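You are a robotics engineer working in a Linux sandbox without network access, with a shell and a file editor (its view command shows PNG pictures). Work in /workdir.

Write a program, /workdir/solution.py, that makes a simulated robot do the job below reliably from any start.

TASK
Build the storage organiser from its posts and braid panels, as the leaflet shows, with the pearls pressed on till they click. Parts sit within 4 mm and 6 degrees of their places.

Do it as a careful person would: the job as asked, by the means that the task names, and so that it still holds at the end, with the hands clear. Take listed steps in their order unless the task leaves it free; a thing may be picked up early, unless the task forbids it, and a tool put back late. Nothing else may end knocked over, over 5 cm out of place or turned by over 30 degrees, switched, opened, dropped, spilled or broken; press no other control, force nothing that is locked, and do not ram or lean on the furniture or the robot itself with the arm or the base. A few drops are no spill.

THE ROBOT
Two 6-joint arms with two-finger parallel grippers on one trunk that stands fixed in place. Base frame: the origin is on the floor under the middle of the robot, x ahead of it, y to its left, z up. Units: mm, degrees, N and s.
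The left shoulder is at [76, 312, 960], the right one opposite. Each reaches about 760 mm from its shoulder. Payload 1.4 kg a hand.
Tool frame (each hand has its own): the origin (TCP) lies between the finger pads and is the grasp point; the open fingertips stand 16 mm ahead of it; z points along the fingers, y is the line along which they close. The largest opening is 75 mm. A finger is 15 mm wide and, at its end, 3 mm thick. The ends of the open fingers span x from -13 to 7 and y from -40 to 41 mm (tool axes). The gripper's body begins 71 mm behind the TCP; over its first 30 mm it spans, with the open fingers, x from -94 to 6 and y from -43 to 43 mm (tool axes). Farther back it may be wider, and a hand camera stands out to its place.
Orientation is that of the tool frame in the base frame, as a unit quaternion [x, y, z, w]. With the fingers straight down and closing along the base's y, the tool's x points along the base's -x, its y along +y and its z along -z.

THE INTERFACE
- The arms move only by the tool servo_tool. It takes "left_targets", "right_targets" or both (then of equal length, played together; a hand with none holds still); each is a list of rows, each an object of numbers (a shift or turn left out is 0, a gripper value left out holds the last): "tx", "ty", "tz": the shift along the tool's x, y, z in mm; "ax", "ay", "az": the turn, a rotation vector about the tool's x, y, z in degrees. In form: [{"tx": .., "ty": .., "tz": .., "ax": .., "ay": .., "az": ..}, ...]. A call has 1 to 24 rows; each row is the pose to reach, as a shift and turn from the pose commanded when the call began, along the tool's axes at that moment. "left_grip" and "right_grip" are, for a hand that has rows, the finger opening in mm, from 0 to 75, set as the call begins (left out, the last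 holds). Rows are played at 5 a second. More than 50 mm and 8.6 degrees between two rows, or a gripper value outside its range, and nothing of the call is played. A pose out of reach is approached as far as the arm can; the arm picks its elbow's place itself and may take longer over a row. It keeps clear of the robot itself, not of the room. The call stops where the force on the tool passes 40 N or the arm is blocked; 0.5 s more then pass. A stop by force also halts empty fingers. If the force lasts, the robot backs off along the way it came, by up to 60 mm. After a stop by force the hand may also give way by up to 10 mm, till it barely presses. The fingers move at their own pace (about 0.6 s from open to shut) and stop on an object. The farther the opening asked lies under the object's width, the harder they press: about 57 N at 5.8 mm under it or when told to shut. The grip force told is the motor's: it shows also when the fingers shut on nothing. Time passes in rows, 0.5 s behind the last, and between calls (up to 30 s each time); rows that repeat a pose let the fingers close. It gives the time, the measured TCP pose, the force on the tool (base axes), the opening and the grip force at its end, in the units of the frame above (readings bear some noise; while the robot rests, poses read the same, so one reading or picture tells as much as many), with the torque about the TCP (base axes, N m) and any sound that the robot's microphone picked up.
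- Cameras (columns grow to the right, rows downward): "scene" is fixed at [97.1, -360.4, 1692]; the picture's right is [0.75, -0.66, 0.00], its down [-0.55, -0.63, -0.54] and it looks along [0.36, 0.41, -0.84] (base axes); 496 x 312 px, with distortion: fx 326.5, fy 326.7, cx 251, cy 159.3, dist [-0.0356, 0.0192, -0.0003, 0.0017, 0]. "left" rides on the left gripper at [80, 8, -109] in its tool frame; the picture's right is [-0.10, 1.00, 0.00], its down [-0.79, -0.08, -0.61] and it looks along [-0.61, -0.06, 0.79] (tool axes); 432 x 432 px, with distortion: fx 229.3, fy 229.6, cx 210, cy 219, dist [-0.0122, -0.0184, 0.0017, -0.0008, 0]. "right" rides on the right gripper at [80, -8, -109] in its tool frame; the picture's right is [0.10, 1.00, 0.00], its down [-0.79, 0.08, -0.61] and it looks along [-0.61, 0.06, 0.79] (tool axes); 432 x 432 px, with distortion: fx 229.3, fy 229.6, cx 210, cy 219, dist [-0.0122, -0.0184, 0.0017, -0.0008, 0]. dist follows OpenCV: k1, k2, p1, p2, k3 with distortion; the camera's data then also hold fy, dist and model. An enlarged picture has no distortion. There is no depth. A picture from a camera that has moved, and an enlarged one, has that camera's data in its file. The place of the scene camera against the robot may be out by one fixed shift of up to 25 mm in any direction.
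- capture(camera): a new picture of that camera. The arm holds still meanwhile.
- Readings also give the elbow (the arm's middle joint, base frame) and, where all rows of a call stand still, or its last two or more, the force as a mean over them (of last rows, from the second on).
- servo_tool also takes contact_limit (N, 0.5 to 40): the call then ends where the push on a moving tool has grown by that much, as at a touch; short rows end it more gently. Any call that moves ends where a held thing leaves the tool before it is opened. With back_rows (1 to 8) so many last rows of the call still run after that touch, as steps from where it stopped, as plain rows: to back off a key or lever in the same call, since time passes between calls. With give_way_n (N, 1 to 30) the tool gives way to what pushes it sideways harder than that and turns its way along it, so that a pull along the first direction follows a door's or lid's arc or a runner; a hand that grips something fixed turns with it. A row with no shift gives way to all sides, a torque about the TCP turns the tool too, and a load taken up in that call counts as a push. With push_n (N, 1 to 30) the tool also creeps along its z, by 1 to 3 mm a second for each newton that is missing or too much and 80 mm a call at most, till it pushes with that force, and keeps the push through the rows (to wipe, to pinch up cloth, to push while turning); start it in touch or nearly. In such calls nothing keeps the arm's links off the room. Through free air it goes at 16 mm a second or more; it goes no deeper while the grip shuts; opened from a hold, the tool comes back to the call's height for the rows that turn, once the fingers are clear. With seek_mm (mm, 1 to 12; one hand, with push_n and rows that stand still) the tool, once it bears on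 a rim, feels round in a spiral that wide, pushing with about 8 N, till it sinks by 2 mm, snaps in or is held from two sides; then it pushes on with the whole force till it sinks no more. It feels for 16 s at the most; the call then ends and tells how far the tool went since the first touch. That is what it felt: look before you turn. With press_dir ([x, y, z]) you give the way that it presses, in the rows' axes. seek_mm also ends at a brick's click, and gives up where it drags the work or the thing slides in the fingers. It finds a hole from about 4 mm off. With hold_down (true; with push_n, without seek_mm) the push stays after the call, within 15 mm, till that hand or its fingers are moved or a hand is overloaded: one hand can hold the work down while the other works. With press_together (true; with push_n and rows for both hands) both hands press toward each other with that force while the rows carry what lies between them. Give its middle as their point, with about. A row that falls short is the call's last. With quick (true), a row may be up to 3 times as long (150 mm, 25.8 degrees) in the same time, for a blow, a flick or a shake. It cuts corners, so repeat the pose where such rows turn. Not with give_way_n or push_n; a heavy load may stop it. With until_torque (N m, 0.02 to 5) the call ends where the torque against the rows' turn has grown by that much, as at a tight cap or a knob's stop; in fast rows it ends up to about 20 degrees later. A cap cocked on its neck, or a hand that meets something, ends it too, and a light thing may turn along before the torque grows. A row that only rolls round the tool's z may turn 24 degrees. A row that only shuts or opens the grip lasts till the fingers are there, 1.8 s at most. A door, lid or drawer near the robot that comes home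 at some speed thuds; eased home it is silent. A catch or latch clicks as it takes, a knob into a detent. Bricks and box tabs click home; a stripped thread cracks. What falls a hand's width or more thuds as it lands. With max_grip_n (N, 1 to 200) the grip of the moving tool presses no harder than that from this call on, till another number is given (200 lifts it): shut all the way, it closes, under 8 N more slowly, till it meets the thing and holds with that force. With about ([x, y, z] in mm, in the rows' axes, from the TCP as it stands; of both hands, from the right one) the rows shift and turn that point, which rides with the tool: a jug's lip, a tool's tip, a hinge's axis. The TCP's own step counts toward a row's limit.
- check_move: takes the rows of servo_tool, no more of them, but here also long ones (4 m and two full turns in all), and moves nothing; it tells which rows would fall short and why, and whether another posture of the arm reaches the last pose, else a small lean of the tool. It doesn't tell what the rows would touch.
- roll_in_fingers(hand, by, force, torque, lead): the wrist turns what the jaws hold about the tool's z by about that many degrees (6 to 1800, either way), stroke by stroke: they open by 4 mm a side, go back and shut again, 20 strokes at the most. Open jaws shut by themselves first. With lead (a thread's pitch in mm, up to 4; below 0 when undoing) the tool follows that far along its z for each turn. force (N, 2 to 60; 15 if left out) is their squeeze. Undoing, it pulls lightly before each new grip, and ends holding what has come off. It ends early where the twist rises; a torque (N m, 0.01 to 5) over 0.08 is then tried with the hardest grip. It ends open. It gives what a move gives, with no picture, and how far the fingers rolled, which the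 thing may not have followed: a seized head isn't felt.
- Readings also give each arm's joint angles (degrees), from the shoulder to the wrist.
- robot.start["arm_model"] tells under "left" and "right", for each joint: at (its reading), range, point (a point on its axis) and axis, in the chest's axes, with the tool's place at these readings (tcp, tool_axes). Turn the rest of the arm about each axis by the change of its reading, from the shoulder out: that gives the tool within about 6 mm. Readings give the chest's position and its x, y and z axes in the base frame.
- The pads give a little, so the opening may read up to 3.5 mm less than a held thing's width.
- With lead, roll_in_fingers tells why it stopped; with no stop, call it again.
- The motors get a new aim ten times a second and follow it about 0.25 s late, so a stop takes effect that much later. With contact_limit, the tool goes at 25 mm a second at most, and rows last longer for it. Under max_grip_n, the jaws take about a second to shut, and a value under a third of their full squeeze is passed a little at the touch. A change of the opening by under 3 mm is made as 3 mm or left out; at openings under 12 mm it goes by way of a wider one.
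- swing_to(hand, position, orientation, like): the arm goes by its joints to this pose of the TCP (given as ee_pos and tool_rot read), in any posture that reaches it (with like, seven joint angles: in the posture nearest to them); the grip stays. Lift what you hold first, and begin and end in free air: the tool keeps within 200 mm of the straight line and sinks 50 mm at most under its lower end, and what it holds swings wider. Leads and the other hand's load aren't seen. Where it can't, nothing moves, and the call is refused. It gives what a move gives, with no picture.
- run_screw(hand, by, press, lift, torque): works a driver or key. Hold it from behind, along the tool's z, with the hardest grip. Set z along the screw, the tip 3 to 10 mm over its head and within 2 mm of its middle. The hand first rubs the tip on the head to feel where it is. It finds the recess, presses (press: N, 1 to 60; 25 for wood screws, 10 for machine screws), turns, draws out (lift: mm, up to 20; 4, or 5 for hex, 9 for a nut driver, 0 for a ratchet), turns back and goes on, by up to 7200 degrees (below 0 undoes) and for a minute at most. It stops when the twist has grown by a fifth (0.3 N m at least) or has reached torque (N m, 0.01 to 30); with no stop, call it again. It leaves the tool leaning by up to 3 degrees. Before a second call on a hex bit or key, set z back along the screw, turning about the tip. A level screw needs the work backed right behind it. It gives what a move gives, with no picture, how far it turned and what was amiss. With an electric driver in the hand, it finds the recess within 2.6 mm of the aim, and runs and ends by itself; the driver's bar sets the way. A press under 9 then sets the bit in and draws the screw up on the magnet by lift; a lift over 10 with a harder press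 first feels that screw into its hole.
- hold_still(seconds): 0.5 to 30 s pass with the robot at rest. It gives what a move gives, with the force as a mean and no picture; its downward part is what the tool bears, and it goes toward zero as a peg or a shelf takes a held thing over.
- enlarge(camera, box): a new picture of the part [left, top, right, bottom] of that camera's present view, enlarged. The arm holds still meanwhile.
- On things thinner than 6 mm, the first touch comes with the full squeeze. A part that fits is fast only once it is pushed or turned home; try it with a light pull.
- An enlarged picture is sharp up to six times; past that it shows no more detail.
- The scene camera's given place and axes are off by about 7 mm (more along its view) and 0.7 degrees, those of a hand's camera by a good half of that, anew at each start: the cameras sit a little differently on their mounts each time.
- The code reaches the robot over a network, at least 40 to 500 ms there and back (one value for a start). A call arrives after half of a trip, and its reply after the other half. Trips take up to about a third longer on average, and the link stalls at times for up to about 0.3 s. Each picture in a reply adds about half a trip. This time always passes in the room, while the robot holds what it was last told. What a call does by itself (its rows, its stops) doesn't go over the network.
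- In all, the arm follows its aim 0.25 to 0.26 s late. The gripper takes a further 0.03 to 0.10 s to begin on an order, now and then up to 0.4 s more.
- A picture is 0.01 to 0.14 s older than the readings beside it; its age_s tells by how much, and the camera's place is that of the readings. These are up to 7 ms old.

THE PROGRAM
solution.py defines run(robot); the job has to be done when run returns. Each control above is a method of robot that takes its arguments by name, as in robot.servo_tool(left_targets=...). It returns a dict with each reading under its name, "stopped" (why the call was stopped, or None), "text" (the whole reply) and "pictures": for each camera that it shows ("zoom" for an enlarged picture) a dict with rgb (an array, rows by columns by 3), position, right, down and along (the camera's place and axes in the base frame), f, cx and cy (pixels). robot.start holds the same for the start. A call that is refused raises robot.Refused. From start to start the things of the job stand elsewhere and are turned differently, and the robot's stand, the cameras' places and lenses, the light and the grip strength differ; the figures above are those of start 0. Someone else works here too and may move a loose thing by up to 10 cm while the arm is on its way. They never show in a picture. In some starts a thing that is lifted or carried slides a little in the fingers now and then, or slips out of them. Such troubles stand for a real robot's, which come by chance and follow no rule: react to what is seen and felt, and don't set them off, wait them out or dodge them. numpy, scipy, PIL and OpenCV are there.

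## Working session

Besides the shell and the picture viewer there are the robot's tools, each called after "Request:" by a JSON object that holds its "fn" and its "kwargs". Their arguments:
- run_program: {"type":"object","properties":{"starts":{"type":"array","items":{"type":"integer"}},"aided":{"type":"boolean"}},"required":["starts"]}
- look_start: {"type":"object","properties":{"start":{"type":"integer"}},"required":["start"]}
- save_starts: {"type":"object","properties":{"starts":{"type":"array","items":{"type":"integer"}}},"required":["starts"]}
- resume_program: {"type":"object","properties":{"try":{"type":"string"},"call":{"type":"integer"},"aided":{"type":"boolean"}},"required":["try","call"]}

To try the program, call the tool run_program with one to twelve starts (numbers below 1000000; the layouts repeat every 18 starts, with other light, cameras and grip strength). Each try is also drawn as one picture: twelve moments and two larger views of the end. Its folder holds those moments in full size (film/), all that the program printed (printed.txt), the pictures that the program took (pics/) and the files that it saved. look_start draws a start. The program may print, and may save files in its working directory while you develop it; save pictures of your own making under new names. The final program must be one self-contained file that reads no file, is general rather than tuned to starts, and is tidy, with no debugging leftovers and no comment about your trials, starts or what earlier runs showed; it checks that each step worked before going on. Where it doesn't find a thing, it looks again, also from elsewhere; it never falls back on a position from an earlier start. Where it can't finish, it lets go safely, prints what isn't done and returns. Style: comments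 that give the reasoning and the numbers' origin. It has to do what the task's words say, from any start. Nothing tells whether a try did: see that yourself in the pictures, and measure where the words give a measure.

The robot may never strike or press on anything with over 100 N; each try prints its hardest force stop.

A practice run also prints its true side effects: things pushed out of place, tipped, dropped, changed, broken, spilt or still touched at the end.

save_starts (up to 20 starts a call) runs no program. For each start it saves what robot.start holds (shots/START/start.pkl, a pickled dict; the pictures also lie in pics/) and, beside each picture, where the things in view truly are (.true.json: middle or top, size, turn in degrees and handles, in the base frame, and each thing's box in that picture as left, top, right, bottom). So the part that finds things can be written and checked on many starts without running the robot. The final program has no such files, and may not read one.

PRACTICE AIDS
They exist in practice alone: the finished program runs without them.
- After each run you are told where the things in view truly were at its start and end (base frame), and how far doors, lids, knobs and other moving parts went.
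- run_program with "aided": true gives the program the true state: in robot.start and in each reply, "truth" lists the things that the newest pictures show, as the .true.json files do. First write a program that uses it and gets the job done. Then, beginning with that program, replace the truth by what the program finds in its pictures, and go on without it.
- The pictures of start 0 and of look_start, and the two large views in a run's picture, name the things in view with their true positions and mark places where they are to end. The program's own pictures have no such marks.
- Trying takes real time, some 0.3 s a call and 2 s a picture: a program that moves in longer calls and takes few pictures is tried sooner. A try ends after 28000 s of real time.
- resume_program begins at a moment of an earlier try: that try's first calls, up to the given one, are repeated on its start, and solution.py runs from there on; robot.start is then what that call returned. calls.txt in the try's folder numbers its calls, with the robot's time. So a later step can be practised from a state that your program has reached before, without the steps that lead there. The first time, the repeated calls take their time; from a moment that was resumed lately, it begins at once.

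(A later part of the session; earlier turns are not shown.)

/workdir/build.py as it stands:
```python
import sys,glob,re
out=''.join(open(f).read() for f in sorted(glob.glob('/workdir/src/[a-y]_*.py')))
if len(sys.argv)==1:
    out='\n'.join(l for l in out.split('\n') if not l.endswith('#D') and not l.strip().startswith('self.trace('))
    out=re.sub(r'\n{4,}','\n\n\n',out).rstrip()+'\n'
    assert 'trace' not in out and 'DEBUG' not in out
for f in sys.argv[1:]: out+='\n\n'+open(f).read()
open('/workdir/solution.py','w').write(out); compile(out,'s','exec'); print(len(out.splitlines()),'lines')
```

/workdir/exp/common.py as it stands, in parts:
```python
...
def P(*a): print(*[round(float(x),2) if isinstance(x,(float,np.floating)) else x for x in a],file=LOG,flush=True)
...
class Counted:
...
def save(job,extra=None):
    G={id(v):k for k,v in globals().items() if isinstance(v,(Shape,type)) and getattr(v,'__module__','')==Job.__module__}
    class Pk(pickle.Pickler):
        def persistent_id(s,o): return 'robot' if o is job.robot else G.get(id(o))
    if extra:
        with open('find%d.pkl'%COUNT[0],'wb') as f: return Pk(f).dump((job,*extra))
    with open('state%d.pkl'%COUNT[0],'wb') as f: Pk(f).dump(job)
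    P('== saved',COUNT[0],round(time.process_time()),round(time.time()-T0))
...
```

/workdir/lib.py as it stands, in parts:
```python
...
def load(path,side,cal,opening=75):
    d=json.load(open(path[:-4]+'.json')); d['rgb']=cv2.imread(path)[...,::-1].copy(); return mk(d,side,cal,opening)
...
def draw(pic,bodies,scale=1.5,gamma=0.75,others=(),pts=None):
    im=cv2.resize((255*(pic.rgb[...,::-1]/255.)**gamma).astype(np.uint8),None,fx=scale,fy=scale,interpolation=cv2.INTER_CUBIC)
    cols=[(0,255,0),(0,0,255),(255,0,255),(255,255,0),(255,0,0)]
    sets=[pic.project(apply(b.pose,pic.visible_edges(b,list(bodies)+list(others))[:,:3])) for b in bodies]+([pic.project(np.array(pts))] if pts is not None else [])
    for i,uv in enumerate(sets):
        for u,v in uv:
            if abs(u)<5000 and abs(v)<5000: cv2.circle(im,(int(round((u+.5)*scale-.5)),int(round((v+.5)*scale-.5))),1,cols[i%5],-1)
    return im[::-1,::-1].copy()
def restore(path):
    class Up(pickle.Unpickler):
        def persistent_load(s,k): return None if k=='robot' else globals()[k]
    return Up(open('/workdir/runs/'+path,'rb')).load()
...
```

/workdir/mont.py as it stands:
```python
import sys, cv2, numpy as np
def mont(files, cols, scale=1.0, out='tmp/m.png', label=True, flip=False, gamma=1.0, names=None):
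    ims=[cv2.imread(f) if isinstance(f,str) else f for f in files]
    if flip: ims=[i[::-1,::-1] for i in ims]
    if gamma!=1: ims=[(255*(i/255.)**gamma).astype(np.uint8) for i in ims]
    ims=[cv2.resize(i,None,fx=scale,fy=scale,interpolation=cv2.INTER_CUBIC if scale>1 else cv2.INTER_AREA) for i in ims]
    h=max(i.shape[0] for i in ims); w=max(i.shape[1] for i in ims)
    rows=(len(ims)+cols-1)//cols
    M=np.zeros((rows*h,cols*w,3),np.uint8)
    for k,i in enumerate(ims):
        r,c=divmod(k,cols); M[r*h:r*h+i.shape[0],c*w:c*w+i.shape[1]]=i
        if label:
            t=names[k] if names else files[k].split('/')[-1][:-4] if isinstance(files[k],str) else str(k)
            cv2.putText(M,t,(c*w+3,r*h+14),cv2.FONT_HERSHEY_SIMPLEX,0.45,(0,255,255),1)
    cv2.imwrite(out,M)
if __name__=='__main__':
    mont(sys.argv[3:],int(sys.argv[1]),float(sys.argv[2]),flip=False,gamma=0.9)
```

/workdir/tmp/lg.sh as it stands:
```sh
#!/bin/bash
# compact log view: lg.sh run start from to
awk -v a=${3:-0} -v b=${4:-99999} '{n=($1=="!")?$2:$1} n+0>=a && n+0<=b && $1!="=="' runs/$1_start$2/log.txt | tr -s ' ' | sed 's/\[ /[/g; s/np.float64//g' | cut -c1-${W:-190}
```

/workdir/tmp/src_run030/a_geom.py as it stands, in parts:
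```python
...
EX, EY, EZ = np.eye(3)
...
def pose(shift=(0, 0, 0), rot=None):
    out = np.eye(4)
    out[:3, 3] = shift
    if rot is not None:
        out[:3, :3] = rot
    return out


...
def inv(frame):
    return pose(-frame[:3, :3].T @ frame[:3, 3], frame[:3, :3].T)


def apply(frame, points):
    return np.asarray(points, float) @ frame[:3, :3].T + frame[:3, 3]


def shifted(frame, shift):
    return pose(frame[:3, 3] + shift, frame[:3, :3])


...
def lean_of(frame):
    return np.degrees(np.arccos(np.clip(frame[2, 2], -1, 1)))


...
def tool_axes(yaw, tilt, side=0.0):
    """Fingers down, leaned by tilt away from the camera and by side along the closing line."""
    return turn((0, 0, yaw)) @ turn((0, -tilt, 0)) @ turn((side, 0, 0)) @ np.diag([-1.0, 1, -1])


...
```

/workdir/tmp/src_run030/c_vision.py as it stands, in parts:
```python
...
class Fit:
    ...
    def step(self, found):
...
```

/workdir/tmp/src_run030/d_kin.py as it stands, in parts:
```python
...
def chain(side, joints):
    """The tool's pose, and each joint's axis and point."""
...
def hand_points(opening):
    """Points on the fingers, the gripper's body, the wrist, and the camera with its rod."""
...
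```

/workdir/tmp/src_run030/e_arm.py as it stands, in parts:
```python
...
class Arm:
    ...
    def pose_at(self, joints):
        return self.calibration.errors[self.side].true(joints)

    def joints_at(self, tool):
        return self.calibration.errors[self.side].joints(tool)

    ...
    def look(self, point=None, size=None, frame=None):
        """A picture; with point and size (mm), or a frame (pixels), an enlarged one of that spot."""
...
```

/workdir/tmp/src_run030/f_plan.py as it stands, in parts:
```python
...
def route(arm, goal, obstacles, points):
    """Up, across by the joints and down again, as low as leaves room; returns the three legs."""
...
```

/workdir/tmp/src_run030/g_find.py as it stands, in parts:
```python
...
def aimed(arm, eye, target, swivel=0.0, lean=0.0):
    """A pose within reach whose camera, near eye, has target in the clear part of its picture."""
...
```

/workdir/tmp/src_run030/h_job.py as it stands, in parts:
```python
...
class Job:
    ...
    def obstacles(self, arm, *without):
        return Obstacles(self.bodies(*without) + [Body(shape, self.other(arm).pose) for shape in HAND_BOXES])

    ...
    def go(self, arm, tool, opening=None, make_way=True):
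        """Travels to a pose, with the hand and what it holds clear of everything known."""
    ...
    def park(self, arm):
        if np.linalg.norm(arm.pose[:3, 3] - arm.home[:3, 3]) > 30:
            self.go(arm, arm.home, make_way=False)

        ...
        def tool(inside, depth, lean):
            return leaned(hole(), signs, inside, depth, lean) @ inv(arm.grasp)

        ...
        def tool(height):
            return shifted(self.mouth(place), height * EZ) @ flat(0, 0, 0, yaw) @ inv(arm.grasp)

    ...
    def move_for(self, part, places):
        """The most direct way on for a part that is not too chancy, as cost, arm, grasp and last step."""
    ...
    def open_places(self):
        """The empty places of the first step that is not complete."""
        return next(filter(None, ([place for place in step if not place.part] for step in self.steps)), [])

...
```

```bash
cd /workdir; W=200 tmp/lg.sh 030 30 305 362; echo ...; W=200 tmp/lg.sh 030 30 508 575; echo ...;  W=200 tmp/lg.sh 030 30 630 745
```

```text
 314 inspect 0.88 943 0.79 230 [1.8 2.3 1. 0.1 0.1 -0.1] [0.2 10.8 2.4 13.9 -0.6 0. ]
 314 panel [1.1 -0.1 1.1 -0.1] [-3.4 -3.1] [-6.5 -6.4] [-15.4 5.3]
 314 panel failed [1.1 -0.1 1.1 -0.1] [-3.4 -3.1]
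 318 inspect 0.88 958 0.71 210 [0.5 -0.7 -0.3 -0. 0. 0.1] [0.3 -0.2 0.3 -0.6 -0.9 0.1]
 325 inspect 0.86 851 0.62 148 [-1.4 1.2 0.6 0. -0. 0. ] [0.4 0.7 -0.4 0.6 -0.7 0.2]
 325 panel [-0.2 0.5 0.1 0.5] [-3.8 -3.7] [-10.5 -10.1] [-12.2 -10.9]
 326 panel home [-58. -56.1] [-3.4 -4.4 29.7]
 328 inspect 0.86 1069 0.68 75 [-0.7 -1.5 -3.9 0.1 0. 0. ] [-1.8 1.6 -0.4 0.6 1.3 -0.4]
 329 TROUBLE the red panel sticks in its grooves
 345 find base 0.82 4134 [0.8 2.3 -0.1 -0.1 0.1 -0.1]
 345 found [] []
 345 rethink 60.27 insert_panel
 351 inspect 0.91 1182 0.72 219 [0. -0.6 0.1 0.3 0.1 0.3] [1.6 -2.1 0.9 -1.3 -0.8 0.5]
 354 inspect 0.91 1115 0.74 217 [1.5 -2.5 0. -0.1 0. -0.3] [0. 0.1 0.2 -0.2 -0.4 -0. ]
 361 inspect 0.91 1044 0.67 159 [-0.4 0. -0.4 -0.1 0. -0.1] [-0.2 0.7 -0. 0. -0.1 -0.4]
 361 panel [-0.5 -0.5 -0.6 -0.5] [-3.3 -3.2] [-8.6 -8.6] [-8.3 -8.4]
 362 panel home [-66.5 -66.8] [-0.8 -1.6 4.8]
...
 512 refind 0.77 172 [-2.2 -1.4 -0.2 -1.2 2.2 -0.3]
 515 took green panel 5.4 [-1.6 0.9 1.3 0. 0.1 0.2]
 ! 516 servo_tool ['stopped in row 6 (right hand): the held thing left the tool; the commanded pose is now the measured one']
 516 TROUBLE the right arm did not get there: stopped in row 6 (right hand): the held thing left the tool; the commanded pose is now the measured one
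 517 LOST green panel [480.2 -174.9 917.9]
 530 found [('green panel', [486.0, -175.0, 779.0], 0)] []
 530 PLAN green panel [486. -175. 779.] 0 right insert_panel cost 0 tilt 18 skew 0 [0. -100.]
 533 refind 0.5 131 [-2.8 3. 1.5 -0.7 0.4 0.5]
 534 refind 0.45 108 [-2.9 3. 1.4 -0.7 0.5 0.5]
 534 TROUBLE the green panel is not where it was
 547 found [] []
 547 PLAN green panel [486. -175. 779.] 1 right insert_panel cost 0 tilt 18 skew 0 [0. -100.]
 549 refind 0.59 146 [-0.8 -4.6 1. 0.1 2.1 0.4]
 550 refind 0.49 90 [-20.4 6.1 -0.5 -0.3 0.7 -0. ]
 550 TROUBLE the green panel is not where it was
 564 found [] []
 564 PLAN green panel [485. -174. 779.] 1 right insert_panel cost 7 tilt 39 skew 0 [0. -100.]
 566 refind 0.59 135 [-0.6 6.3 -1. -0.1 1.9 0.2]
 567 refind 0.62 160 [-0.1 -3.6 1.8 -0.2 1.5 -0. ]
 570 took green panel 5.4 [1.6 -0.3 0.1 -0.1 -0.1 -0.1]
...
 631 PLAN pearl [374. 266. 764.] 0 left press_pearl cost 16 tilt 10 skew 0 [50. 100.]
 637 refind 0.56 44 [-4.1 -4.1 -2.1 0.1 -0.1 -1.8]
 638 refind 0.68 52 [-4. -4.3 -2.4 -0.2 0. -12.1]
 ! 640 servo_tool ['stopped in row 1 (left hand): the force on the tool passed its limit at 40 N (the readings are from after the stop); the commanded pose is now the measured one']
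 640 TROUBLE the left arm did not get there: stopped in row 1 (left hand): the force on the tool passed its limit at 40 N (the readings are from after the stop); the commanded pose is now the measured
 655 found [] []
 655 PLAN pearl [371. 258. 763.] 0 left press_pearl cost 17 tilt 10 skew 0 [50. 100.]
 658 refind 0.81 64 [-1. -2.7 -2. -0.1 -0.1 -2. ]
 661 took pearl 21.6 [0.1 -4.3 -1.9 0.7 0.4 -0.3]
 666 inspect 0.79 219 0.88 51 [-0.3 1.2 -0.4 0.1 -0. -0.3] [0.9 2.2 2.1 0.9 -0. -0. ]
 669 inspect 0.89 111 0.97 58 [0.6 0.8 0.2 0. -0. -0. ] [0.5 0.5 1.1 -0.2 0.1 -0. ]
 670 pearl over [0.3 -0.1 -0.1] 12.99
 672 pearl down 1.12 [0.7 -0.4 0.2]
 673 press 9 -0.52 [-3.7 1.9 7.5] 
 674 press 15 -1.5 [2.3 -0.4 14.1] 
 ! 675 servo_tool ['heard: snap']
 675 press 21 -2.91 [2.4 -1. 17.9] snap
 679 PLAN pearl [375. 372. 760.] 88 left set_down cost 12 tilt 35 skew 0 [418. 426.]
 684 refind 0.97 95 [-2.1 -0.5 2.1 0.3 -0.1 -0. ]
 687 took pearl 22.2 [0.3 0. 1.7 -0.3 0.1 -0. ]
 692 set [5.2 -1.5 -4.7 0.1 1. -0.2] [-1. 3.1 17. ]
 ! 695 servo_tool ['heard: thud']
 695 PLAN pearl [419. 426. 764.] 0 left press_pearl cost 15 tilt 10 skew 0 [-50. -100.]
 700 refind 0.96 79 [-2. 2.7 0.4 0. 0.2 11.9]
 703 took pearl 21.6 [2.4 -0.8 0.1 0.1 0.4 -0. ]
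 707 inspect 0.81 460 0.85 46 [0.8 -2.2 -0.6 -0.5 0. 0.5] [-0.6 -1.4 0.1 -1.1 0.3 -0. ]
 709 inspect 0.87 164 0.98 54 [-0.3 0.5 0.8 -0.1 0. -0. ] [-0.4 -0.3 0.8 0.2 -0.1 0. ]
 710 pearl over [-0.2 0.5 -0.1] 13.2
 712 pearl down 0.64 [2.3 -4.8 5.1]
 713 press 9 -0.52 [2. -1.6 8.2] 
 714 press 15 -1.61 [2. -1.8 13.9] 
 ! 715 servo_tool ['heard: snap']
 715 press 21 -3.06 [1.5 -0.6 17.5] snap
 719 PLAN pearl [306. 329. 762.] 87 left set_down cost 21 tilt 25 skew 0 [418. 426.]
 724 refind 0.16 15 [0.7 15.8 0.5 11.8 -0.1 -0.5]
 725 refind 0.2 18 [0.3 21.7 3.8 11.4 -0. -0.5]
 725 TROUBLE the pearl is not where it was
 739 gone pearl [305.9 328.8 761.9]
 739 found [] ['pearl']
```

```bash
cd /workdir; W=200 tmp/lg.sh 030 30 560 632 | grep -E "PLAN|set|took|refind"; cd runs/030_start30; ls d063* d065* d068* d072*; cd ../..; python3 mont.py 4 0.6 runs/030_start30/d0637a.jpg runs/030_start30/d0638a.jpg runs/030_start30/d0658a.jpg runs/030_start30/d0684a.jpg runs/030_start30/d0533a.jpg runs/030_start30/d0314a.jpg runs/030_start30/d0314b.jpg runs/030_start30/d0328b.jpg; grep -h "took pearl" runs/030_start*/log.txt | awk '{$1="";print}' | tr -s ' ' | sed 's/took pearl//' | cut -c1-40 | paste - - - | head -40
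```

```text
 564 PLAN green panel [485. -174. 779.] 1 right insert_panel cost 7 tilt 39 skew 0 [0. -100.]
 566 refind 0.59 135 [-0.6 6.3 -1. -0.1 1.9 0.2]
 567 refind 0.62 160 [-0.1 -3.6 1.8 -0.2 1.5 -0. ]
 570 took green panel 5.4 [1.6 -0.3 0.1 -0.1 -0.1 -0.1]
 596 PLAN divider [584. -288. 803.] 0 right insert_panel cost 28 tilt 19 skew 14 [0. 0.]
 604 refind 0.79 179 [2.2 0.8 -0.2 -0.1 -0.7 0.4]
 609 took divider 5.4 [0.1 1.1 0.5 0.1 -0.1 -0.1]
 631 PLAN pearl [374. 266. 764.] 0 left press_pearl cost 16 tilt 10 skew 0 [50. 100.]
d0637a.jpg
d0638a.jpg
d0658a.jpg
d0684a.jpg
d0724a.jpg
d0725a.jpg
  22.0 [ 1.7 8.5 2.7 -1.3 -0. 0.9]	  22.0 [ 0.3 -0. 1. 0.2 0.1 -0.1]	  22.4 [ 1.5 -0.7 2.3 0.2 0. -0.2]
  21.6 [-0.4 -0.4 1.6 0.1 0.3 0.2]	  22.0 [ 0.6 0.8 0.9 -0.4 -0.1 0.2]	  22.0 [ 0.4 -0.9 0.4 0. 0.1 0.1]
  22.0 [-0.1 -1.4 0.6 0.5 -0.1 0. ]	  22.0 [ 1.4 0.6 0.7 0. 0.1 -0.1]	  22.3 [ 2.4 1.5 1.2 -0.4 0.3 -0.1]
  21.8 [ 1.6 -1. 1.6 0.2 0.4 0.1]	  0.0 [ -4. 17.7 -10.4 -4.4 -2.2 -2.6]	  22.1 [ 0.5 -0.5 1.2 0. -0.2 0.2]
  21.4 [ 2.8 -0.8 -2.2 0.1 0.5 -0.5]	  22.1 [ 0.3 2. 1.4 -0.3 0.1 0.1]	  21.8 [ 1.1 1.6 1.8 -0.3 0.2 -0.1]
  29.3 [-0.3 -0.4 -0.4 0. -0.1 -0.1]	  22.0 [ 0.6 0.9 0.6 -0.4 -0.1 0.2]	  0.0 [-0.9 0.2 -0.8 -0.1 0.1 -0. ]
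  22.1 [ 0.4 -1.1 1. 0.2 0.1 -0.3]	  22.1 [ 0.7 -0.1 1.3 0. 0.2 -0.1]	  22.1 [ 0.1 0.2 0.4 -0.2 0.2 0.1]
  21.8 [-0.5 -0.3 1. 0.1 -0. 0.2]	  21.3 [-0.7 1. -0.4 -0.2 -0. 0.1]	  21.6 [ 1.9 -0.2 -1.5 0.3 0.6 0. ]
  22.4 [1.2 0.8 1. 0.2 0.2 0.2]	  22.1 [-1.2 1.2 -0.3 0. -0.1 0. ]	  22.1 [-0.9 0.1 0.1 0.1 0. 0.2]
  21.3 [-0.4 0.4 -0.4 -0.1 0.2 -0.1]	  21.8 [ 0.8 2.4 0.8 -0.1 0.2 0.2]	  22.1 [-0.5 -1.5 0.4 0.2 -0.1 0.2]
  21.8 [ 4. 1.2 -1.3 -0.1 0.2 -0.2]	  22.1 [-0.7 0.4 -0.2 -0.1 0.1 -0.1]	  22.4 [0.6 1.1 0.7 0. 0. 0.1]
  21.8 [ 1.3 0.4 0.4 0.1 -0. 0. ]	  22.1 [ 0.9 0.9 2.8 -0.1 0.5 0.1]	  22.1 [-0.2 -0.5 0.6 0.1 0.1 -0.1]
  22.0 [ 0.2 1. 0.3 -0. -0.4 -0. ]	  22.0 [ 0.5 0.8 0.8 -0.2 0.2 0.3]	  22.0 [ 0.1 0.9 0.8 -0.2 -0. 0.1]
  22.0 [ 1. -0.6 1. -0.1 0. -0.2]	  22.0 [ 0.5 -0.8 0.2 -0.1 0.1 -0.1]	  22.0 [-0.8 -0.7 0.3 0.1 -0.4 -0.1]
  22.3 [ 2. -1. 0.2 0.3 0.3 0.2]	  22.3 [-0.8 -0.2 0.2 -0. -0. 0.2]	  22.0 [-0.5 -0.6 0.6 0. 0.1 -0. ]
  21.7 [ 3. 4. -1. -0.3 0.3 0.1]	  22.0 [ 0.4 -1.2 1.2 0.2 0.2 -0.1]	  22.0 [-0.2 0.2 0.3 -0. -0.2 0.1]
  22.0 [ 0.9 -0.8 0.6 0. 0.2 0.1]	  22.2 [ 0.2 -0.3 -0.4 -0. -0. 0.1]	  22.2 [ 0.4 -0.5 0.2 -0. 0.1 -0.4]
  21.9 [ 0.5 0.1 1.2 0. 0. -0.2]	  21.9 [ 0.2 -0.5 0.2 0.1 0.1 0. ]	  21.6 [ 0.1 -4.3 -1.9 0.7 0.4 -0.3]
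  22.2 [ 0.3 0. 1.7 -0.3 0.1 -0. ]	  21.6 [ 2.4 -0.8 0.1 0.1 0.4 -0. ]	  22.1 [-0.1 -0.1 0.8 0.1 -0.1 -0.1]
  21.6 [-1.5 0.6 0.3 -0. -0.1 0.3]	  21.3 [-0.1 -0.4 0.6 -0. 0.1 0. ]	  21.6 [ 0.2 -3. -1.5 0.4 0.4 -0.4]
  22.1 [ 0.5 0.9 -0.4 0. 0.3 -0.3]	  21.6 [-1.6 -0. 0.7 0. 0. -0.4]	  29.4 [ 0.6 -0.1 0.9 0.1 0.3 0. ]
  22.1 [-0.1 -0.1 0.8 0.2 -0.3 0. ]	  21.8 [ 0.2 -0.1 0.8 0. -0.1 -0.2]	  22.1 [ 0.4 -0.3 -0.1 0.3 0.3 -0.2]
  22.0 [ 1.2 -1.3 0.2 0.4 0.4 0.7]	  22.0 [ 0.2 -2.2 0.8 0.1 -0.1 0.1]	  22.0 [-0.6 1.1 0.1 0. -0. 0. ]
  22.0 [ 0.3 0.3 -0. 0. 0. 0.2]	  22.0 [-0. 0.8 1.1 -0.1 -0.1 0.3]	  21.8 [ 1.8 -0.4 1.6 0.2 0.1 -0.2]
  22.0 [ 0.4 0.2 -0.7 -0. 0.2 0. ]	  22.1 [ 0.1 -0.7 0.6 -0.1 0.3 0.3]	  22.0 [-0.4 -0.6 0.1 0.1 -0.1 -0.1]
  22.0 [-0. 0.6 1. -0.1 -0.1 0.1]	  21.0 [-6.2 -0.7 -2.4 0.4 -1.1 0.1]	  21.7 [-0.7 -0.2 0. 0.2 0. -0. ]
  22.0 [ 0.6 -1.2 0.2 0.2 0.3 0. ]	  21.6 [-0.4 1.5 0.1 -0.6 -0.1 0.6]	  21.9 [-1.3 -0.8 0.6 0.1 -0. 0.2]
  21.7 [-0.7 1.3 0.1 -0.2 0. 0. ]	  21.9 [ 0.8 0.7 0.7 -0.4 0.2 0.2]	  21.4 [ 0.5 -3. -1.6 0.2 0.6 -0.3]
  20.7 [-5.9 4. -1.8 -0.4 -0.9 1.1]	  21.8 [ 0.1 0. 1. 0.2 -0.1 0.2]	  21.8 [ 0.5 2.3 -0.1 -0.3 0.3 0.4]
  21.8 [-1.8 -0. 0.7 0.1 -0.2 -0.2]	  22.2 [-1. 1.1 -1.3 -0.2 -0.3 0.1]	  21.8 [-0.9 1.1 0.8 -0.1 -0.2 0.2]
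  21.8 [-0.3 0. 0.8 0.1 -0.1 0.1]	  22.2 [ 0.9 -0.9 -0.4 -0. 0.3 0. ]	  21.8 [-0.9 -0.4 0.4 0.2 -0.1 -0.2]
```

View /workdir/tmp/m.png

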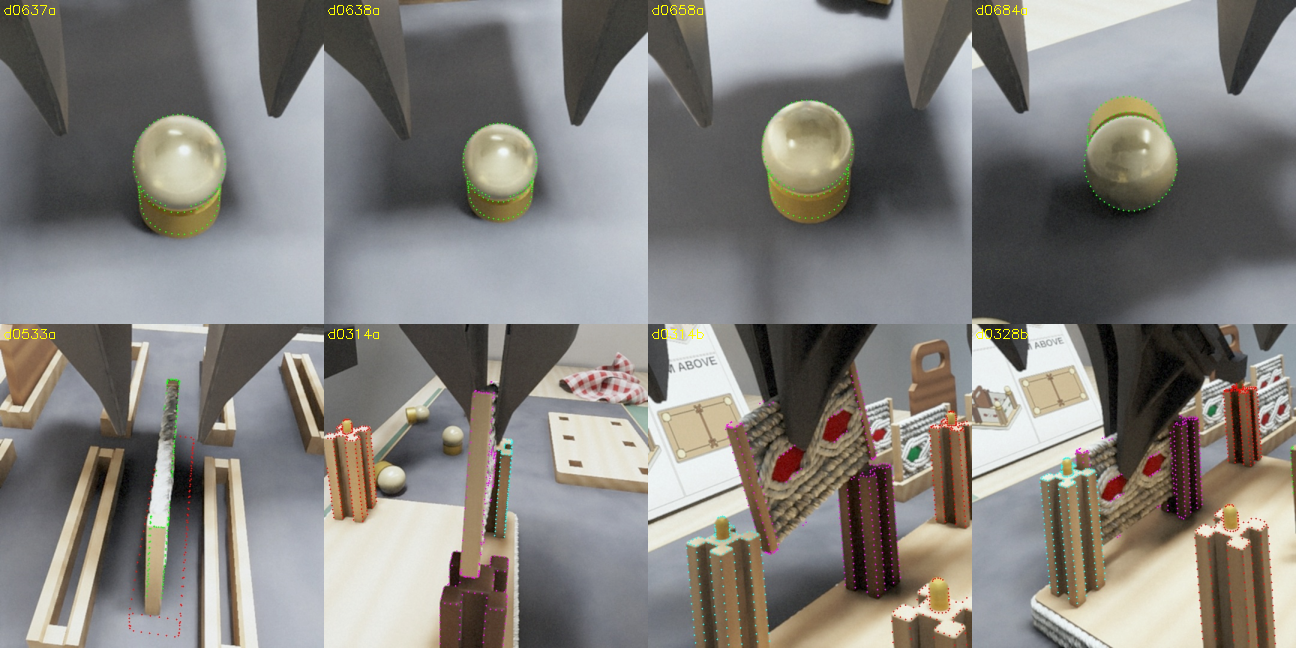

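```bash
cd /workdir; python3 - <<'E'
import cv2,numpy as np
a=cv2.imread('runs/030_start30/d0637a.jpg')[170:420,190:410]; b=cv2.imread('runs/030_start30/d0700a.jpg'); c=cv2.imread('runs/030_start30/d0669a.jpg')
cv2.imwrite('tmp/m.png',np.hstack([cv2.resize(a,(475,540),interpolation=cv2.INTER_CUBIC),b[:,100:460],c[:,80:480]]))
E
ls runs/030_start30/film; W=200 tmp/lg.sh 030 34 505 580
```

```text
00_0s.png
01_36s.png
02_102s.png
03_145s.png
04_231s.png
05_322s.png
06_496s.png
07_692s.png
08_856s.png
09_1002s.png
10_1233s.png
11_1434s.png
 510 refind 0.85 72 [1.2 3.6 -0.9 -0.1 -0.1 6. ]
 513 took pearl 21.0 [-6.2 -0.7 -2.4 0.4 -1.1 0.1]
 517 inspect 0.68 233 0.78 63 [0.5 -1.1 0.2 -0.2 0.1 0.4] [-6.6 -0.6 2.3 -2.3 23.9 0.1]
 520 inspect 0.85 143 0.93 77 [-4.4 0.8 0.5 -0. -0. -0.4] [-2.2 -0.1 0.4 0.8 0.6 -0. ]
 522 pearl over [0.9 -0.1 0.1] 14.95
 524 pearl down 6.47 [0.8 -1.6 6.3]
 527 inspect 0.82 140 0.96 80 [-2.9 -0.3 0.5 -0. -0. -0.3] [-0.6 0. 0. 0.6 0.6 -0. ]
 528 pearl over [-0.3 0. 0. ] 12.4
 530 pearl down 5.81 [0.4 -0.5 5.2]
 533 inspect 0.86 148 0.96 80 [0.2 0.2 -0.2 0. 0. 0.1] [-0.4 0.1 -0. 0.4 0.8 -0. ]
 533 pearl over [-0.3 0.1 0.1] 14.25
 535 pearl down 6.3 [0.3 -1.3 5.9]
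 538 inspect 0.88 149 0.98 83 [-0.8 -0.2 0.2 -0. 0. -0. ] [-0.3 0.1 0. 0.5 0.5 -0. ]
 539 pearl over [-0. -0.5 0.1] 13.31
 541 pearl down 5.45 [-1.7 -0.4 6.4]
 544 inspect 0.88 150 0.99 84 [1.2 0. -0.3 0. 0. 0.2] [0.2 -0. -0. 0.1 0.1 0. ]
 545 pearl over [-0.5 0.8 0.1] 13.36
 547 pearl down 5.83 [-2. 1.5 6.4]
 550 inspect 0.85 144 0.96 82 [-0.2 -0.1 -0.1 0. 0. 0. ] [-0.3 0. 0. 0.3 0.1 -0. ]
 550 pearl over [-0. -0.6 0.1] 13.98
 552 pearl down 6.04 [0.2 -0.8 5.3]
 553 TROUBLE the pearl does not click on
 569 find base 0.72 2549 [7.1 -0.9 -0. 0.1 -0.1 -0.2]
 569 found [] []
 569 rethink 61.28 set_down
 572 set [-2.2 0.3 2.4 0.2 -0.5 0.3] [-3.1 -1.3 7.1]
 575 PLAN pearl [403. 441. 764.] 1 left press_pearl cost 15 tilt 10 skew 0 [50. 100.]
 579 refind 0.9 70 [2. -0.2 0. 0.9 0.3 -24.2]
```

View /workdir/tmp/m.png

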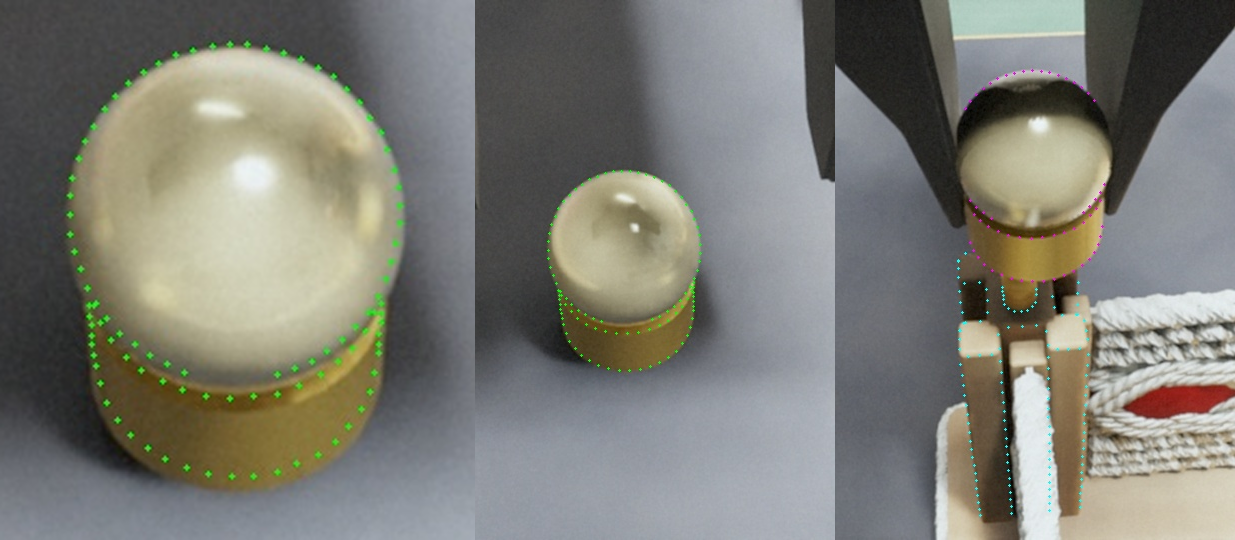

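```bash
cd /workdir; grep -E "^ *(63[1-9]|64[0-2]|6[789][0-9]) " runs/030_start30/calls.txt | awk '{printf "%s:%s:%s ",$1,$2,substr($4,1,3)}'; echo; cat > tmp/a.py <<'E'
from lib import *
for st,xy in (('631',(374,266)),('679',(375,372))):
    job=restore('030_start30/state%s.pkl'%st)
    part=min(job.loose,key=lambda p:np.linalg.norm(p.pose[:2,3]-xy))
    vic=min(job.loose,key=lambda p:np.linalg.norm(p.pose[:2,3]-(306,329)))
    c,arm,g,fin=job.move_for(part,job.open_places())
    print([apply(p.pose,p.shape.centre).round() for p in job.loose])
    j=arm.joints_at(g.tool); print(c,j,g.tool[:3,2],g.tool[:3,0]); 
    for nm,t in (('grasp',g.tool),('goal',g.goal_tool)):
        pts=apply(t,hand_points(45)); d=np.linalg.norm(pts-apply(vic.pose,vic.shape.centre),axis=1); print(nm,d.min(),pts[d.argmin()],chain(1,arm.joints_at(t))[2][-1])
E
timeout 200 python3 tmp/a.py; cd runs/030_start30; ls pics | grep -E "^(64|65|70)[0-9].*png" | tr '\n' ' '; cd ../..; python3 mont.py 2 1.0 runs/030_start30/film/09_1002s.png runs/030_start30/film/10_1233s.png
```

```text
631:1043.6:ser 632:1049.8:ser 633:1050.6:swi 634:1055.4:ser 635:1059.8:ser 636:1062.2:ser 637:1062.3:enl 638:1062.5:enl 639:1064.6:ser 640:1065.4:ser 641:1067.0:hol 642:1068.2:ser 670:1120.7:ser 671:1121.9:ser 672:1123.1:ser 673:1124.5:ser 674:1125.9:ser 675:1127.3:ser 676:1128.5:ser 677:1129.4:ser 678:1131.2:ser 679:1132.6:ser 680:1134.8:ser 681:1135.5:swi 682:1139.0:ser 683:1140.8:ser 684:1140.9:enl 685:1142.8:ser 686:1144.6:ser 687:1146.0:ser 688:1147.4:ser 689:1151.5:ser 690:1153.5:ser 691:1154.8:ser 692:1157.0:ser 693:1158.0:ser 694:1159.8:ser 695:1161.4:ser 696:1167.0:swi 697:1171.0:ser 698:1174.2:ser 699:1175.5:ser 
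[array([310., 324., 761.]), array([332., 180., 758.]), array([377., 372., 760.]), array([374., 266., 764.])]
16.007822079282775 [  6.34  30.3  119.02  23.93  92.1    6.75] [ 0.17  0.   -0.98] [-0.98  0.   -0.17]
grasp 64.9857749070157 [364.99 295.6  780.57] [396.44 262.64 934.36]
goal 221.17087890162023 [405.91 234.21 938.58] [ 432.58  111.82 1019.83]
[array([306., 329., 762.]), array([332., 180., 760.]), array([375., 372., 760.])]
12.728357744674472 [ -3.89  22.46 137.23  -0.31 117.41  45.86] [ 0.33  0.47 -0.82] [-0.47 -0.67 -0.57]
grasp 56.82763558983923 [326.01 368.94 796.72] [347.56 319.53 925.76]
goal 122.13644494331608 [400.7  405.7  763.98] [347.47 558.03 847.01]
645_zoom.png 646_zoom.png 658_zoom.png 701_left.png 702_zoom.png 704_left.png 705_zoom.png 707_left.png 708_zoom.png 
```

View /workdir/tmp/m.png

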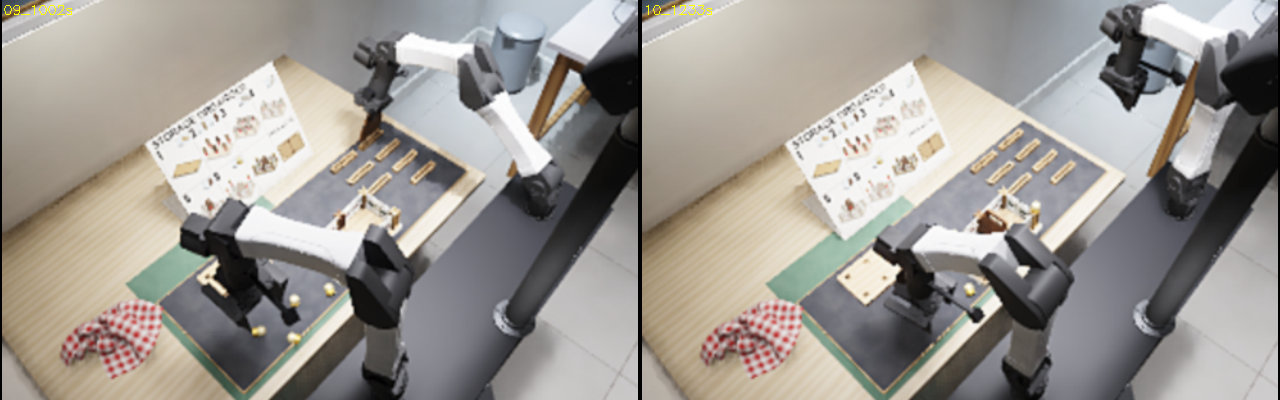

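```bash
cd /workdir; cat > exp/r1.py <<'E'
class Spy(Counted):
    on=True
    def __getattr__(s,n):
        f=Counted.__getattr__(s,n)
        def g(**k):
            r=f(**k)
            if s.on and n in('servo_tool','swing_to'):
                q=s.r.capture(camera='scene')
                P('T',COUNT[0],r['t'],np.array(r['left_ee_pos']),[np.array(t['centre']) for t in q['truth'] if 'pearl' in t['name']])
            return r
        return g
def run(robot):
    spy=Spy(robot); job=restore(spy,'030_start30/state679.pkl')
    try:
        job.step(); job.step()
    except Trouble as e: P(e)
    spy.on=False
    L,R=job.arms
    job.park(L)
    shots=[]
    for tool in (pose((400,130,930),tool_axes(0,0)),pose((400,130,930),tool_axes(-60,30))):
        job.go(L,tool)
        w=apply(L.pose,(-44,0,-190))
        for eye in ((430,-170,1090),(230,-100,1090),(560,-120,1020)):
            try:
                job.go(R,aimed(R,np.array(eye,float),w),make_way=False); shots.append((R.look(),L.joints,L.pose))
            except Trouble as e: P(e)
        job.park(R)
    save(job,(shots,))
E
python3 build.py exp/common.py exp/r1.py
```

```text
2420 lines
```

Request:
{"fn": "resume_program", "kwargs": {"try": "030_start30", "call": 679, "aided": true}}

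```text
start 30: the program ran to its end; ended at 1223 s after 55 calls; force stops 1, the hardest at 40 N; side effects: none; picture: runs/031_start30/film.png
truly, at the start (base frame, mm): organiser base middle [500.0, 50.0, 757.0], turned -90.0 degrees; corner post middle [448.0, 244.0, 792.0], turned 61.0 degrees; corner post middle [662.0, 355.0, 783.0], turned -102.0 degrees; dark post middle [318.0, 127.0, 788.0], turned -78.0 degrees; dark post middle [582.0, 450.0, 788.0], turned -173.0 degrees; corner post middle [437.0, 348.0, 792.0], turned 12.0 degrees; corner post middle [425.0, 430.0, 792.0], turned -178.0 degrees; braid panel middle [580.0, -160.0, 780.0], turned -90.0 degrees; braid panel middle [515.0, -285.0, 780.0], turned -90.0 degrees; braid panel middle [450.0, -160.0, 780.0], turned -90.0 degrees; braid panel middle [385.0, -285.0, 780.0], turned -90.0 degrees; braid panel middle [450.0, -285.0, 780.0], turned -90.0 degrees; braid panel middle [515.0, -160.0, 780.0], turned -90.0 degrees; handle divider middle [580.0, -285.0, 803.0], turned -90.0 degrees; pearl finial middle [372.0, 370.0, 761.0], turned -35.0 degrees; pearl finial middle [371.0, 158.0, 761.0], turned 80.0 degrees
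truly, at the end (base frame, mm): organiser base middle [379.0, 29.0, 757.0], turned -88.0 degrees; corner post middle [425.0, 131.0, 796.0], turned 2.0 degrees; corner post middle [432.0, -69.0, 796.0], turned -178.0 degrees; dark post middle [328.0, 27.0, 792.0], turned -88.0 degrees; dark post middle [428.0, 31.0, 792.0], turned -178.0 degrees; corner post middle [325.0, 127.0, 796.0], turned 0.0 degrees; corner post middle [332.0, -73.0, 796.0], turned -178.0 degrees; braid panel middle [330.0, -23.0, 796.0], turned -87.0 degrees; braid panel middle [326.0, 77.0, 796.0], turned 91.0 degrees; braid panel middle [426.0, 80.0, 796.0], turned -88.0 degrees; braid panel middle [430.0, -20.0, 796.0], turned 92.0 degrees; braid panel middle [374.0, 129.0, 796.0], turned -178.0 degrees; braid panel middle [383.0, -71.0, 796.0], turned -178.0 degrees; handle divider middle [378.0, 29.0, 819.0], turned -178.0 degrees; pearl finial middle [416.0, 427.0, 764.0], turned 32.0 degrees; pearl finial middle [425.0, 131.0, 846.0], turned -130.0 degrees
```

```bash
cd /workdir; cut -c1-200 runs/031_start30/log.txt | tr -s ' '; ls runs/031_start30/*.pkl
```

```text
 679 PLAN pearl [375. 372. 760.] 88 left set_down cost 12 tilt 35 skew 0 [418. 426.]
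T 680 1134.6 [428.2 135.2 919.4] [array([372., 370., 761.]), array([425., 131., 846.]), array([303., 328., 760.])]
T 681 1135.5 [426.5 136. 919.8] [array([372., 370., 761.]), array([425., 131., 846.]), array([303., 328., 760.])]
T 682 1139.0 [358.1 352.2 858.8] [array([372., 370., 761.]), array([425., 131., 846.])]
T 683 1140.9 [357.2 351.9 796.7] [array([372., 370., 761.]), array([425., 131., 846.])]
 684 refind 0.99 97 [-2.1 -0.5 2. 0.2 -0.1 -0. ]
T 685 1143.0 [371.5 368.9 763.9] [array([372., 370., 761.]), array([425., 131., 846.])]
T 686 1144.9 [371.6 369.2 764. ] [array([372., 370., 761.]), array([425., 131., 846.])]
T 687 1146.4 [373.3 369.6 789. ] [array([373., 370., 785.]), array([425., 131., 846.])]
 687 took pearl 22.2 [ 0.4 -0.2 1.5 -0.1 0.1 0.2]
T 688 1147.8 [375.4 369.5 820.1] [array([374., 370., 817.]), array([425., 131., 846.])]
T 689 1152.0 [401.5 390.9 794.9] [array([401., 391., 792.]), array([425., 131., 846.])]
T 690 1154.1 [416.8 424.2 811.7] [array([416., 424., 810.]), array([425., 131., 846.])]
T 691 1155.6 [418.1 424.6 782.5] [array([417., 425., 781.]), array([425., 131., 846.])]
T 692 1157.9 [418.8 423.5 769.9] [array([417., 426., 770.]), array([425., 131., 846.])]
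 692 set [ 5.4 -0.9 -4.5 0.2 1.1 -0.2] [-5.2 -0.4 16.5]
T 693 1159.0 [418.6 423.1 771.1] [array([417., 426., 771.]), array([425., 131., 846.])]
 ! 694 servo_tool ['heard: thud']
T 694 1160.9 [424.6 426.3 773.3] [array([416., 426., 764.]), array([425., 131., 846.])]
 ! 695 servo_tool ['heard: thud']
T 695 1162.6 [410.1 454.1 802.6] [array([416., 427., 764.]), array([425., 131., 846.])]
runs/031_start30/find719.pkl
```

```bash
cd /workdir; cat > tmp/a.py <<'E'
from lib import *
job=restore('030_start30/state679.pkl')
part=min(job.loose,key=lambda p:np.linalg.norm(p.pose[:2,3]-(375,372)))
vic=min(job.loose,key=lambda p:np.linalg.norm(p.pose[:2,3]-(306,329)))
c,arm,g,fin=job.move_for(part,job.open_places())
job.loose.remove(part)
arm.joints=arm.joints_at(shifted(g.tool,25*EZ))
pts=hand_points(22)
goal=g.goal_tool
q=apply(goal,pts); print('goal lowest',q[np.argsort(q[:,2])[:3]],pts[np.argsort(q[:,2])[:3]],lean_of(goal), 'board',job.board.pose[:2,3]); 
up,ac,dn=route(arm,shifted(goal,20*EZ),job.obstacles(arm),pts)
print(len(up),len(ac),len(dn))
for j in up+ac+dn:
    t=arm.pose_at(j); q=apply(t,pts); d=np.linalg.norm(q-(303,328,760),axis=1); print(t[:3,3].round(),round(180-lean_of(t)),round(d.min()-13),pts[d.argmin()].round(),round(q[:,2].min()))
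job,shots=restore('031_start30/find719.pkl')
ims=[]
for pic,j,p in shots:
    t,ax,pt=chain(1,j); back=p@inv(t); w=apply(back,pt[-1]); a5=back[:3,:3]@ax[4]
    P=[w+a5*k for k in range(-100,101,10)]+list(apply(p,hand_points(round(job.left.width))))+[apply(back,pt[3])]
    ims.append(draw(pic,[],1.0,0.6,pts=P))
cv2.imwrite('tmp/m.png',np.vstack([np.hstack(ims[:3]),np.hstack(ims[3:6])]))
E
timeout 200 python3 tmp/a.py
```

```text
goal lowest [[363.68 537.44 750.9 ]
 [348.77 528.87 750.9 ]
 [333.86 520.29 750.9 ]] [[-94.   -8.6 -71. ]
 [-94.    8.6 -71. ]
 [-94.   25.8 -71. ]] 133.6264237389959 board [462.28  51.  ]
2 16 2
[373. 369. 810.] 35 71 [ 7. 16. -3.] 792
[373. 369. 825.] 35 80 [ 7. 14.  7.] 807
[374. 369. 823.] 34 79 [ 7. 14.  7.] 806
[374. 369. 820.] 32 78 [ 7. 14.  7.] 802
[376. 370. 815.] 29 75 [ 7. 14.  7.] 797
[377. 370. 809.] 24 72 [ 7. 14.  7.] 790
[379. 370. 803.] 19 70 [ 7. 14.  7.] 784
[381. 371. 797.] 13 68 [ 7. 14. 16.] 779
[384. 372. 794.] 9 69 [ 7. 14. 16.] 776
[388. 375. 793.] 11 72 [ 7. 14. 16.] 775
[392. 380. 795.] 16 77 [ 7. 14. 16.] 775
[397. 387. 798.] 23 85 [ 7. 14. 16.] 779
[402. 396. 803.] 29 95 [ 7. 14. 16.] 784
[406. 406. 808.] 35 107 [ 7. 14. 16.] 789
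[410. 416. 813.] 40 117 [-0. 14. 16.] 795
[412. 425. 817.] 43 125 [-8. 14. 16.] 799
[414. 430. 819.] 46 130 [-8. 14. 16.] 801
[414. 432. 820.] 46 132 [-8. 14. 16.] 801
[414. 432. 805.] 46 128 [-8. 14. 16.] 786
[414. 432. 790.] 46 125 [-0. 14. 16.] 771
```

View /workdir/tmp/m.png

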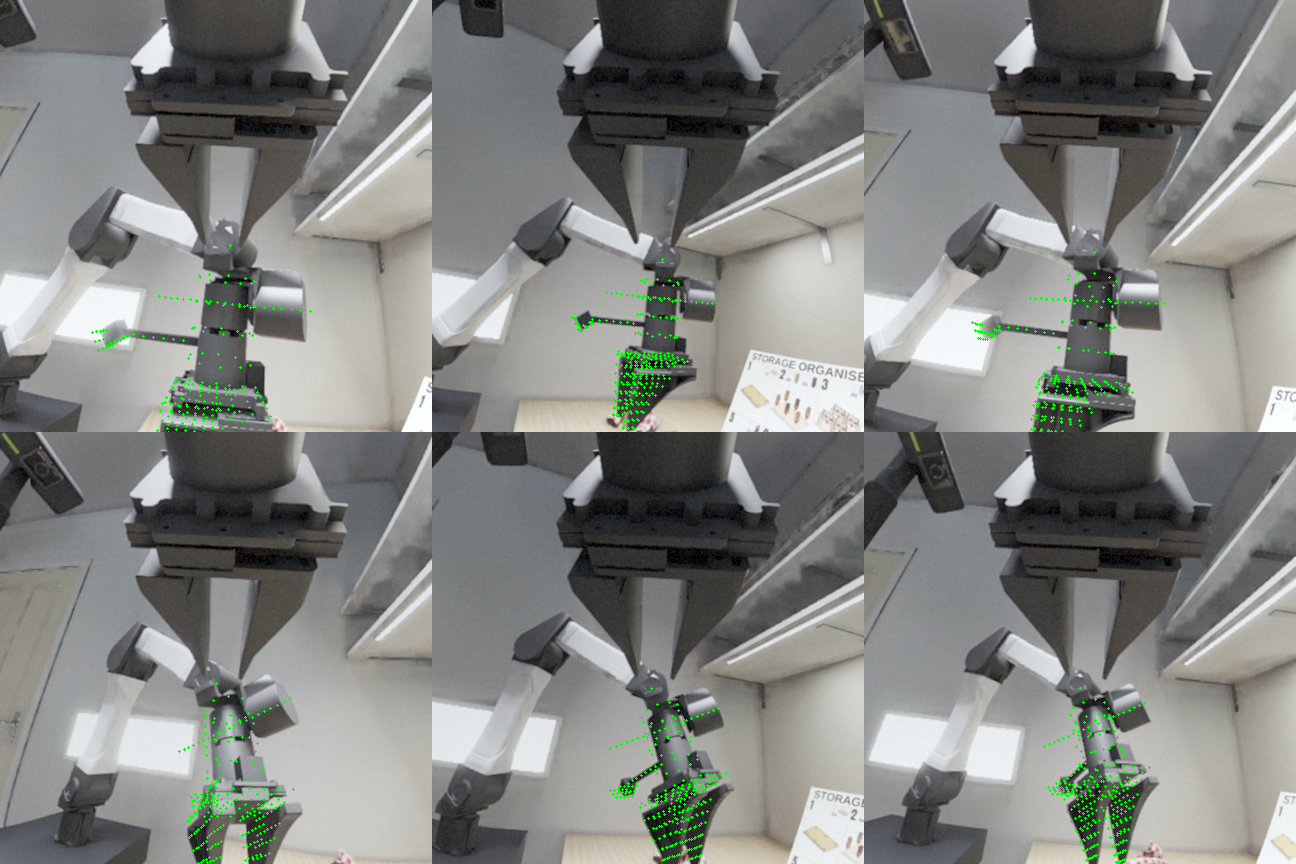

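```bash
cd /workdir; python3 - <<'E'
import cv2,glob,numpy as np,json
fs=sorted(glob.glob('runs/031_start30/pics/*scene.png')); print([f[-13:-10] for f in fs])
d=json.load(open(fs[0][:-4]+'.json')); R=np.array([d['right'],d['down'],d['along']]); q=R@(np.array([320,400,760])-d['position']); u,v=int(d['f']*q[0]/q[2]+d['cx']),int(d['f']*q[1]/q[2]+d['cy']); print(u,v)
ims=[cv2.resize(np.pad(cv2.imread(f),((99,99),(99,99),(0,0)))[v+99-55:v+99+55,u+99-65:u+99+65],None,fx=2.3,fy=2.3,interpolation=cv2.INTER_CUBIC) for f in fs[-15:]]
ims=ims[:1]+ims[1:]+[ims[-1]*0]
cv2.imwrite('tmp/m.png',np.vstack([np.hstack(ims[i:i+4]) for i in range(0,16,4)]))
E
```

```text
['739', '741', '743', '745', '748', '750', '752', '754', '756', '758', '760', '762', '764', '766', '768']
205 277
```

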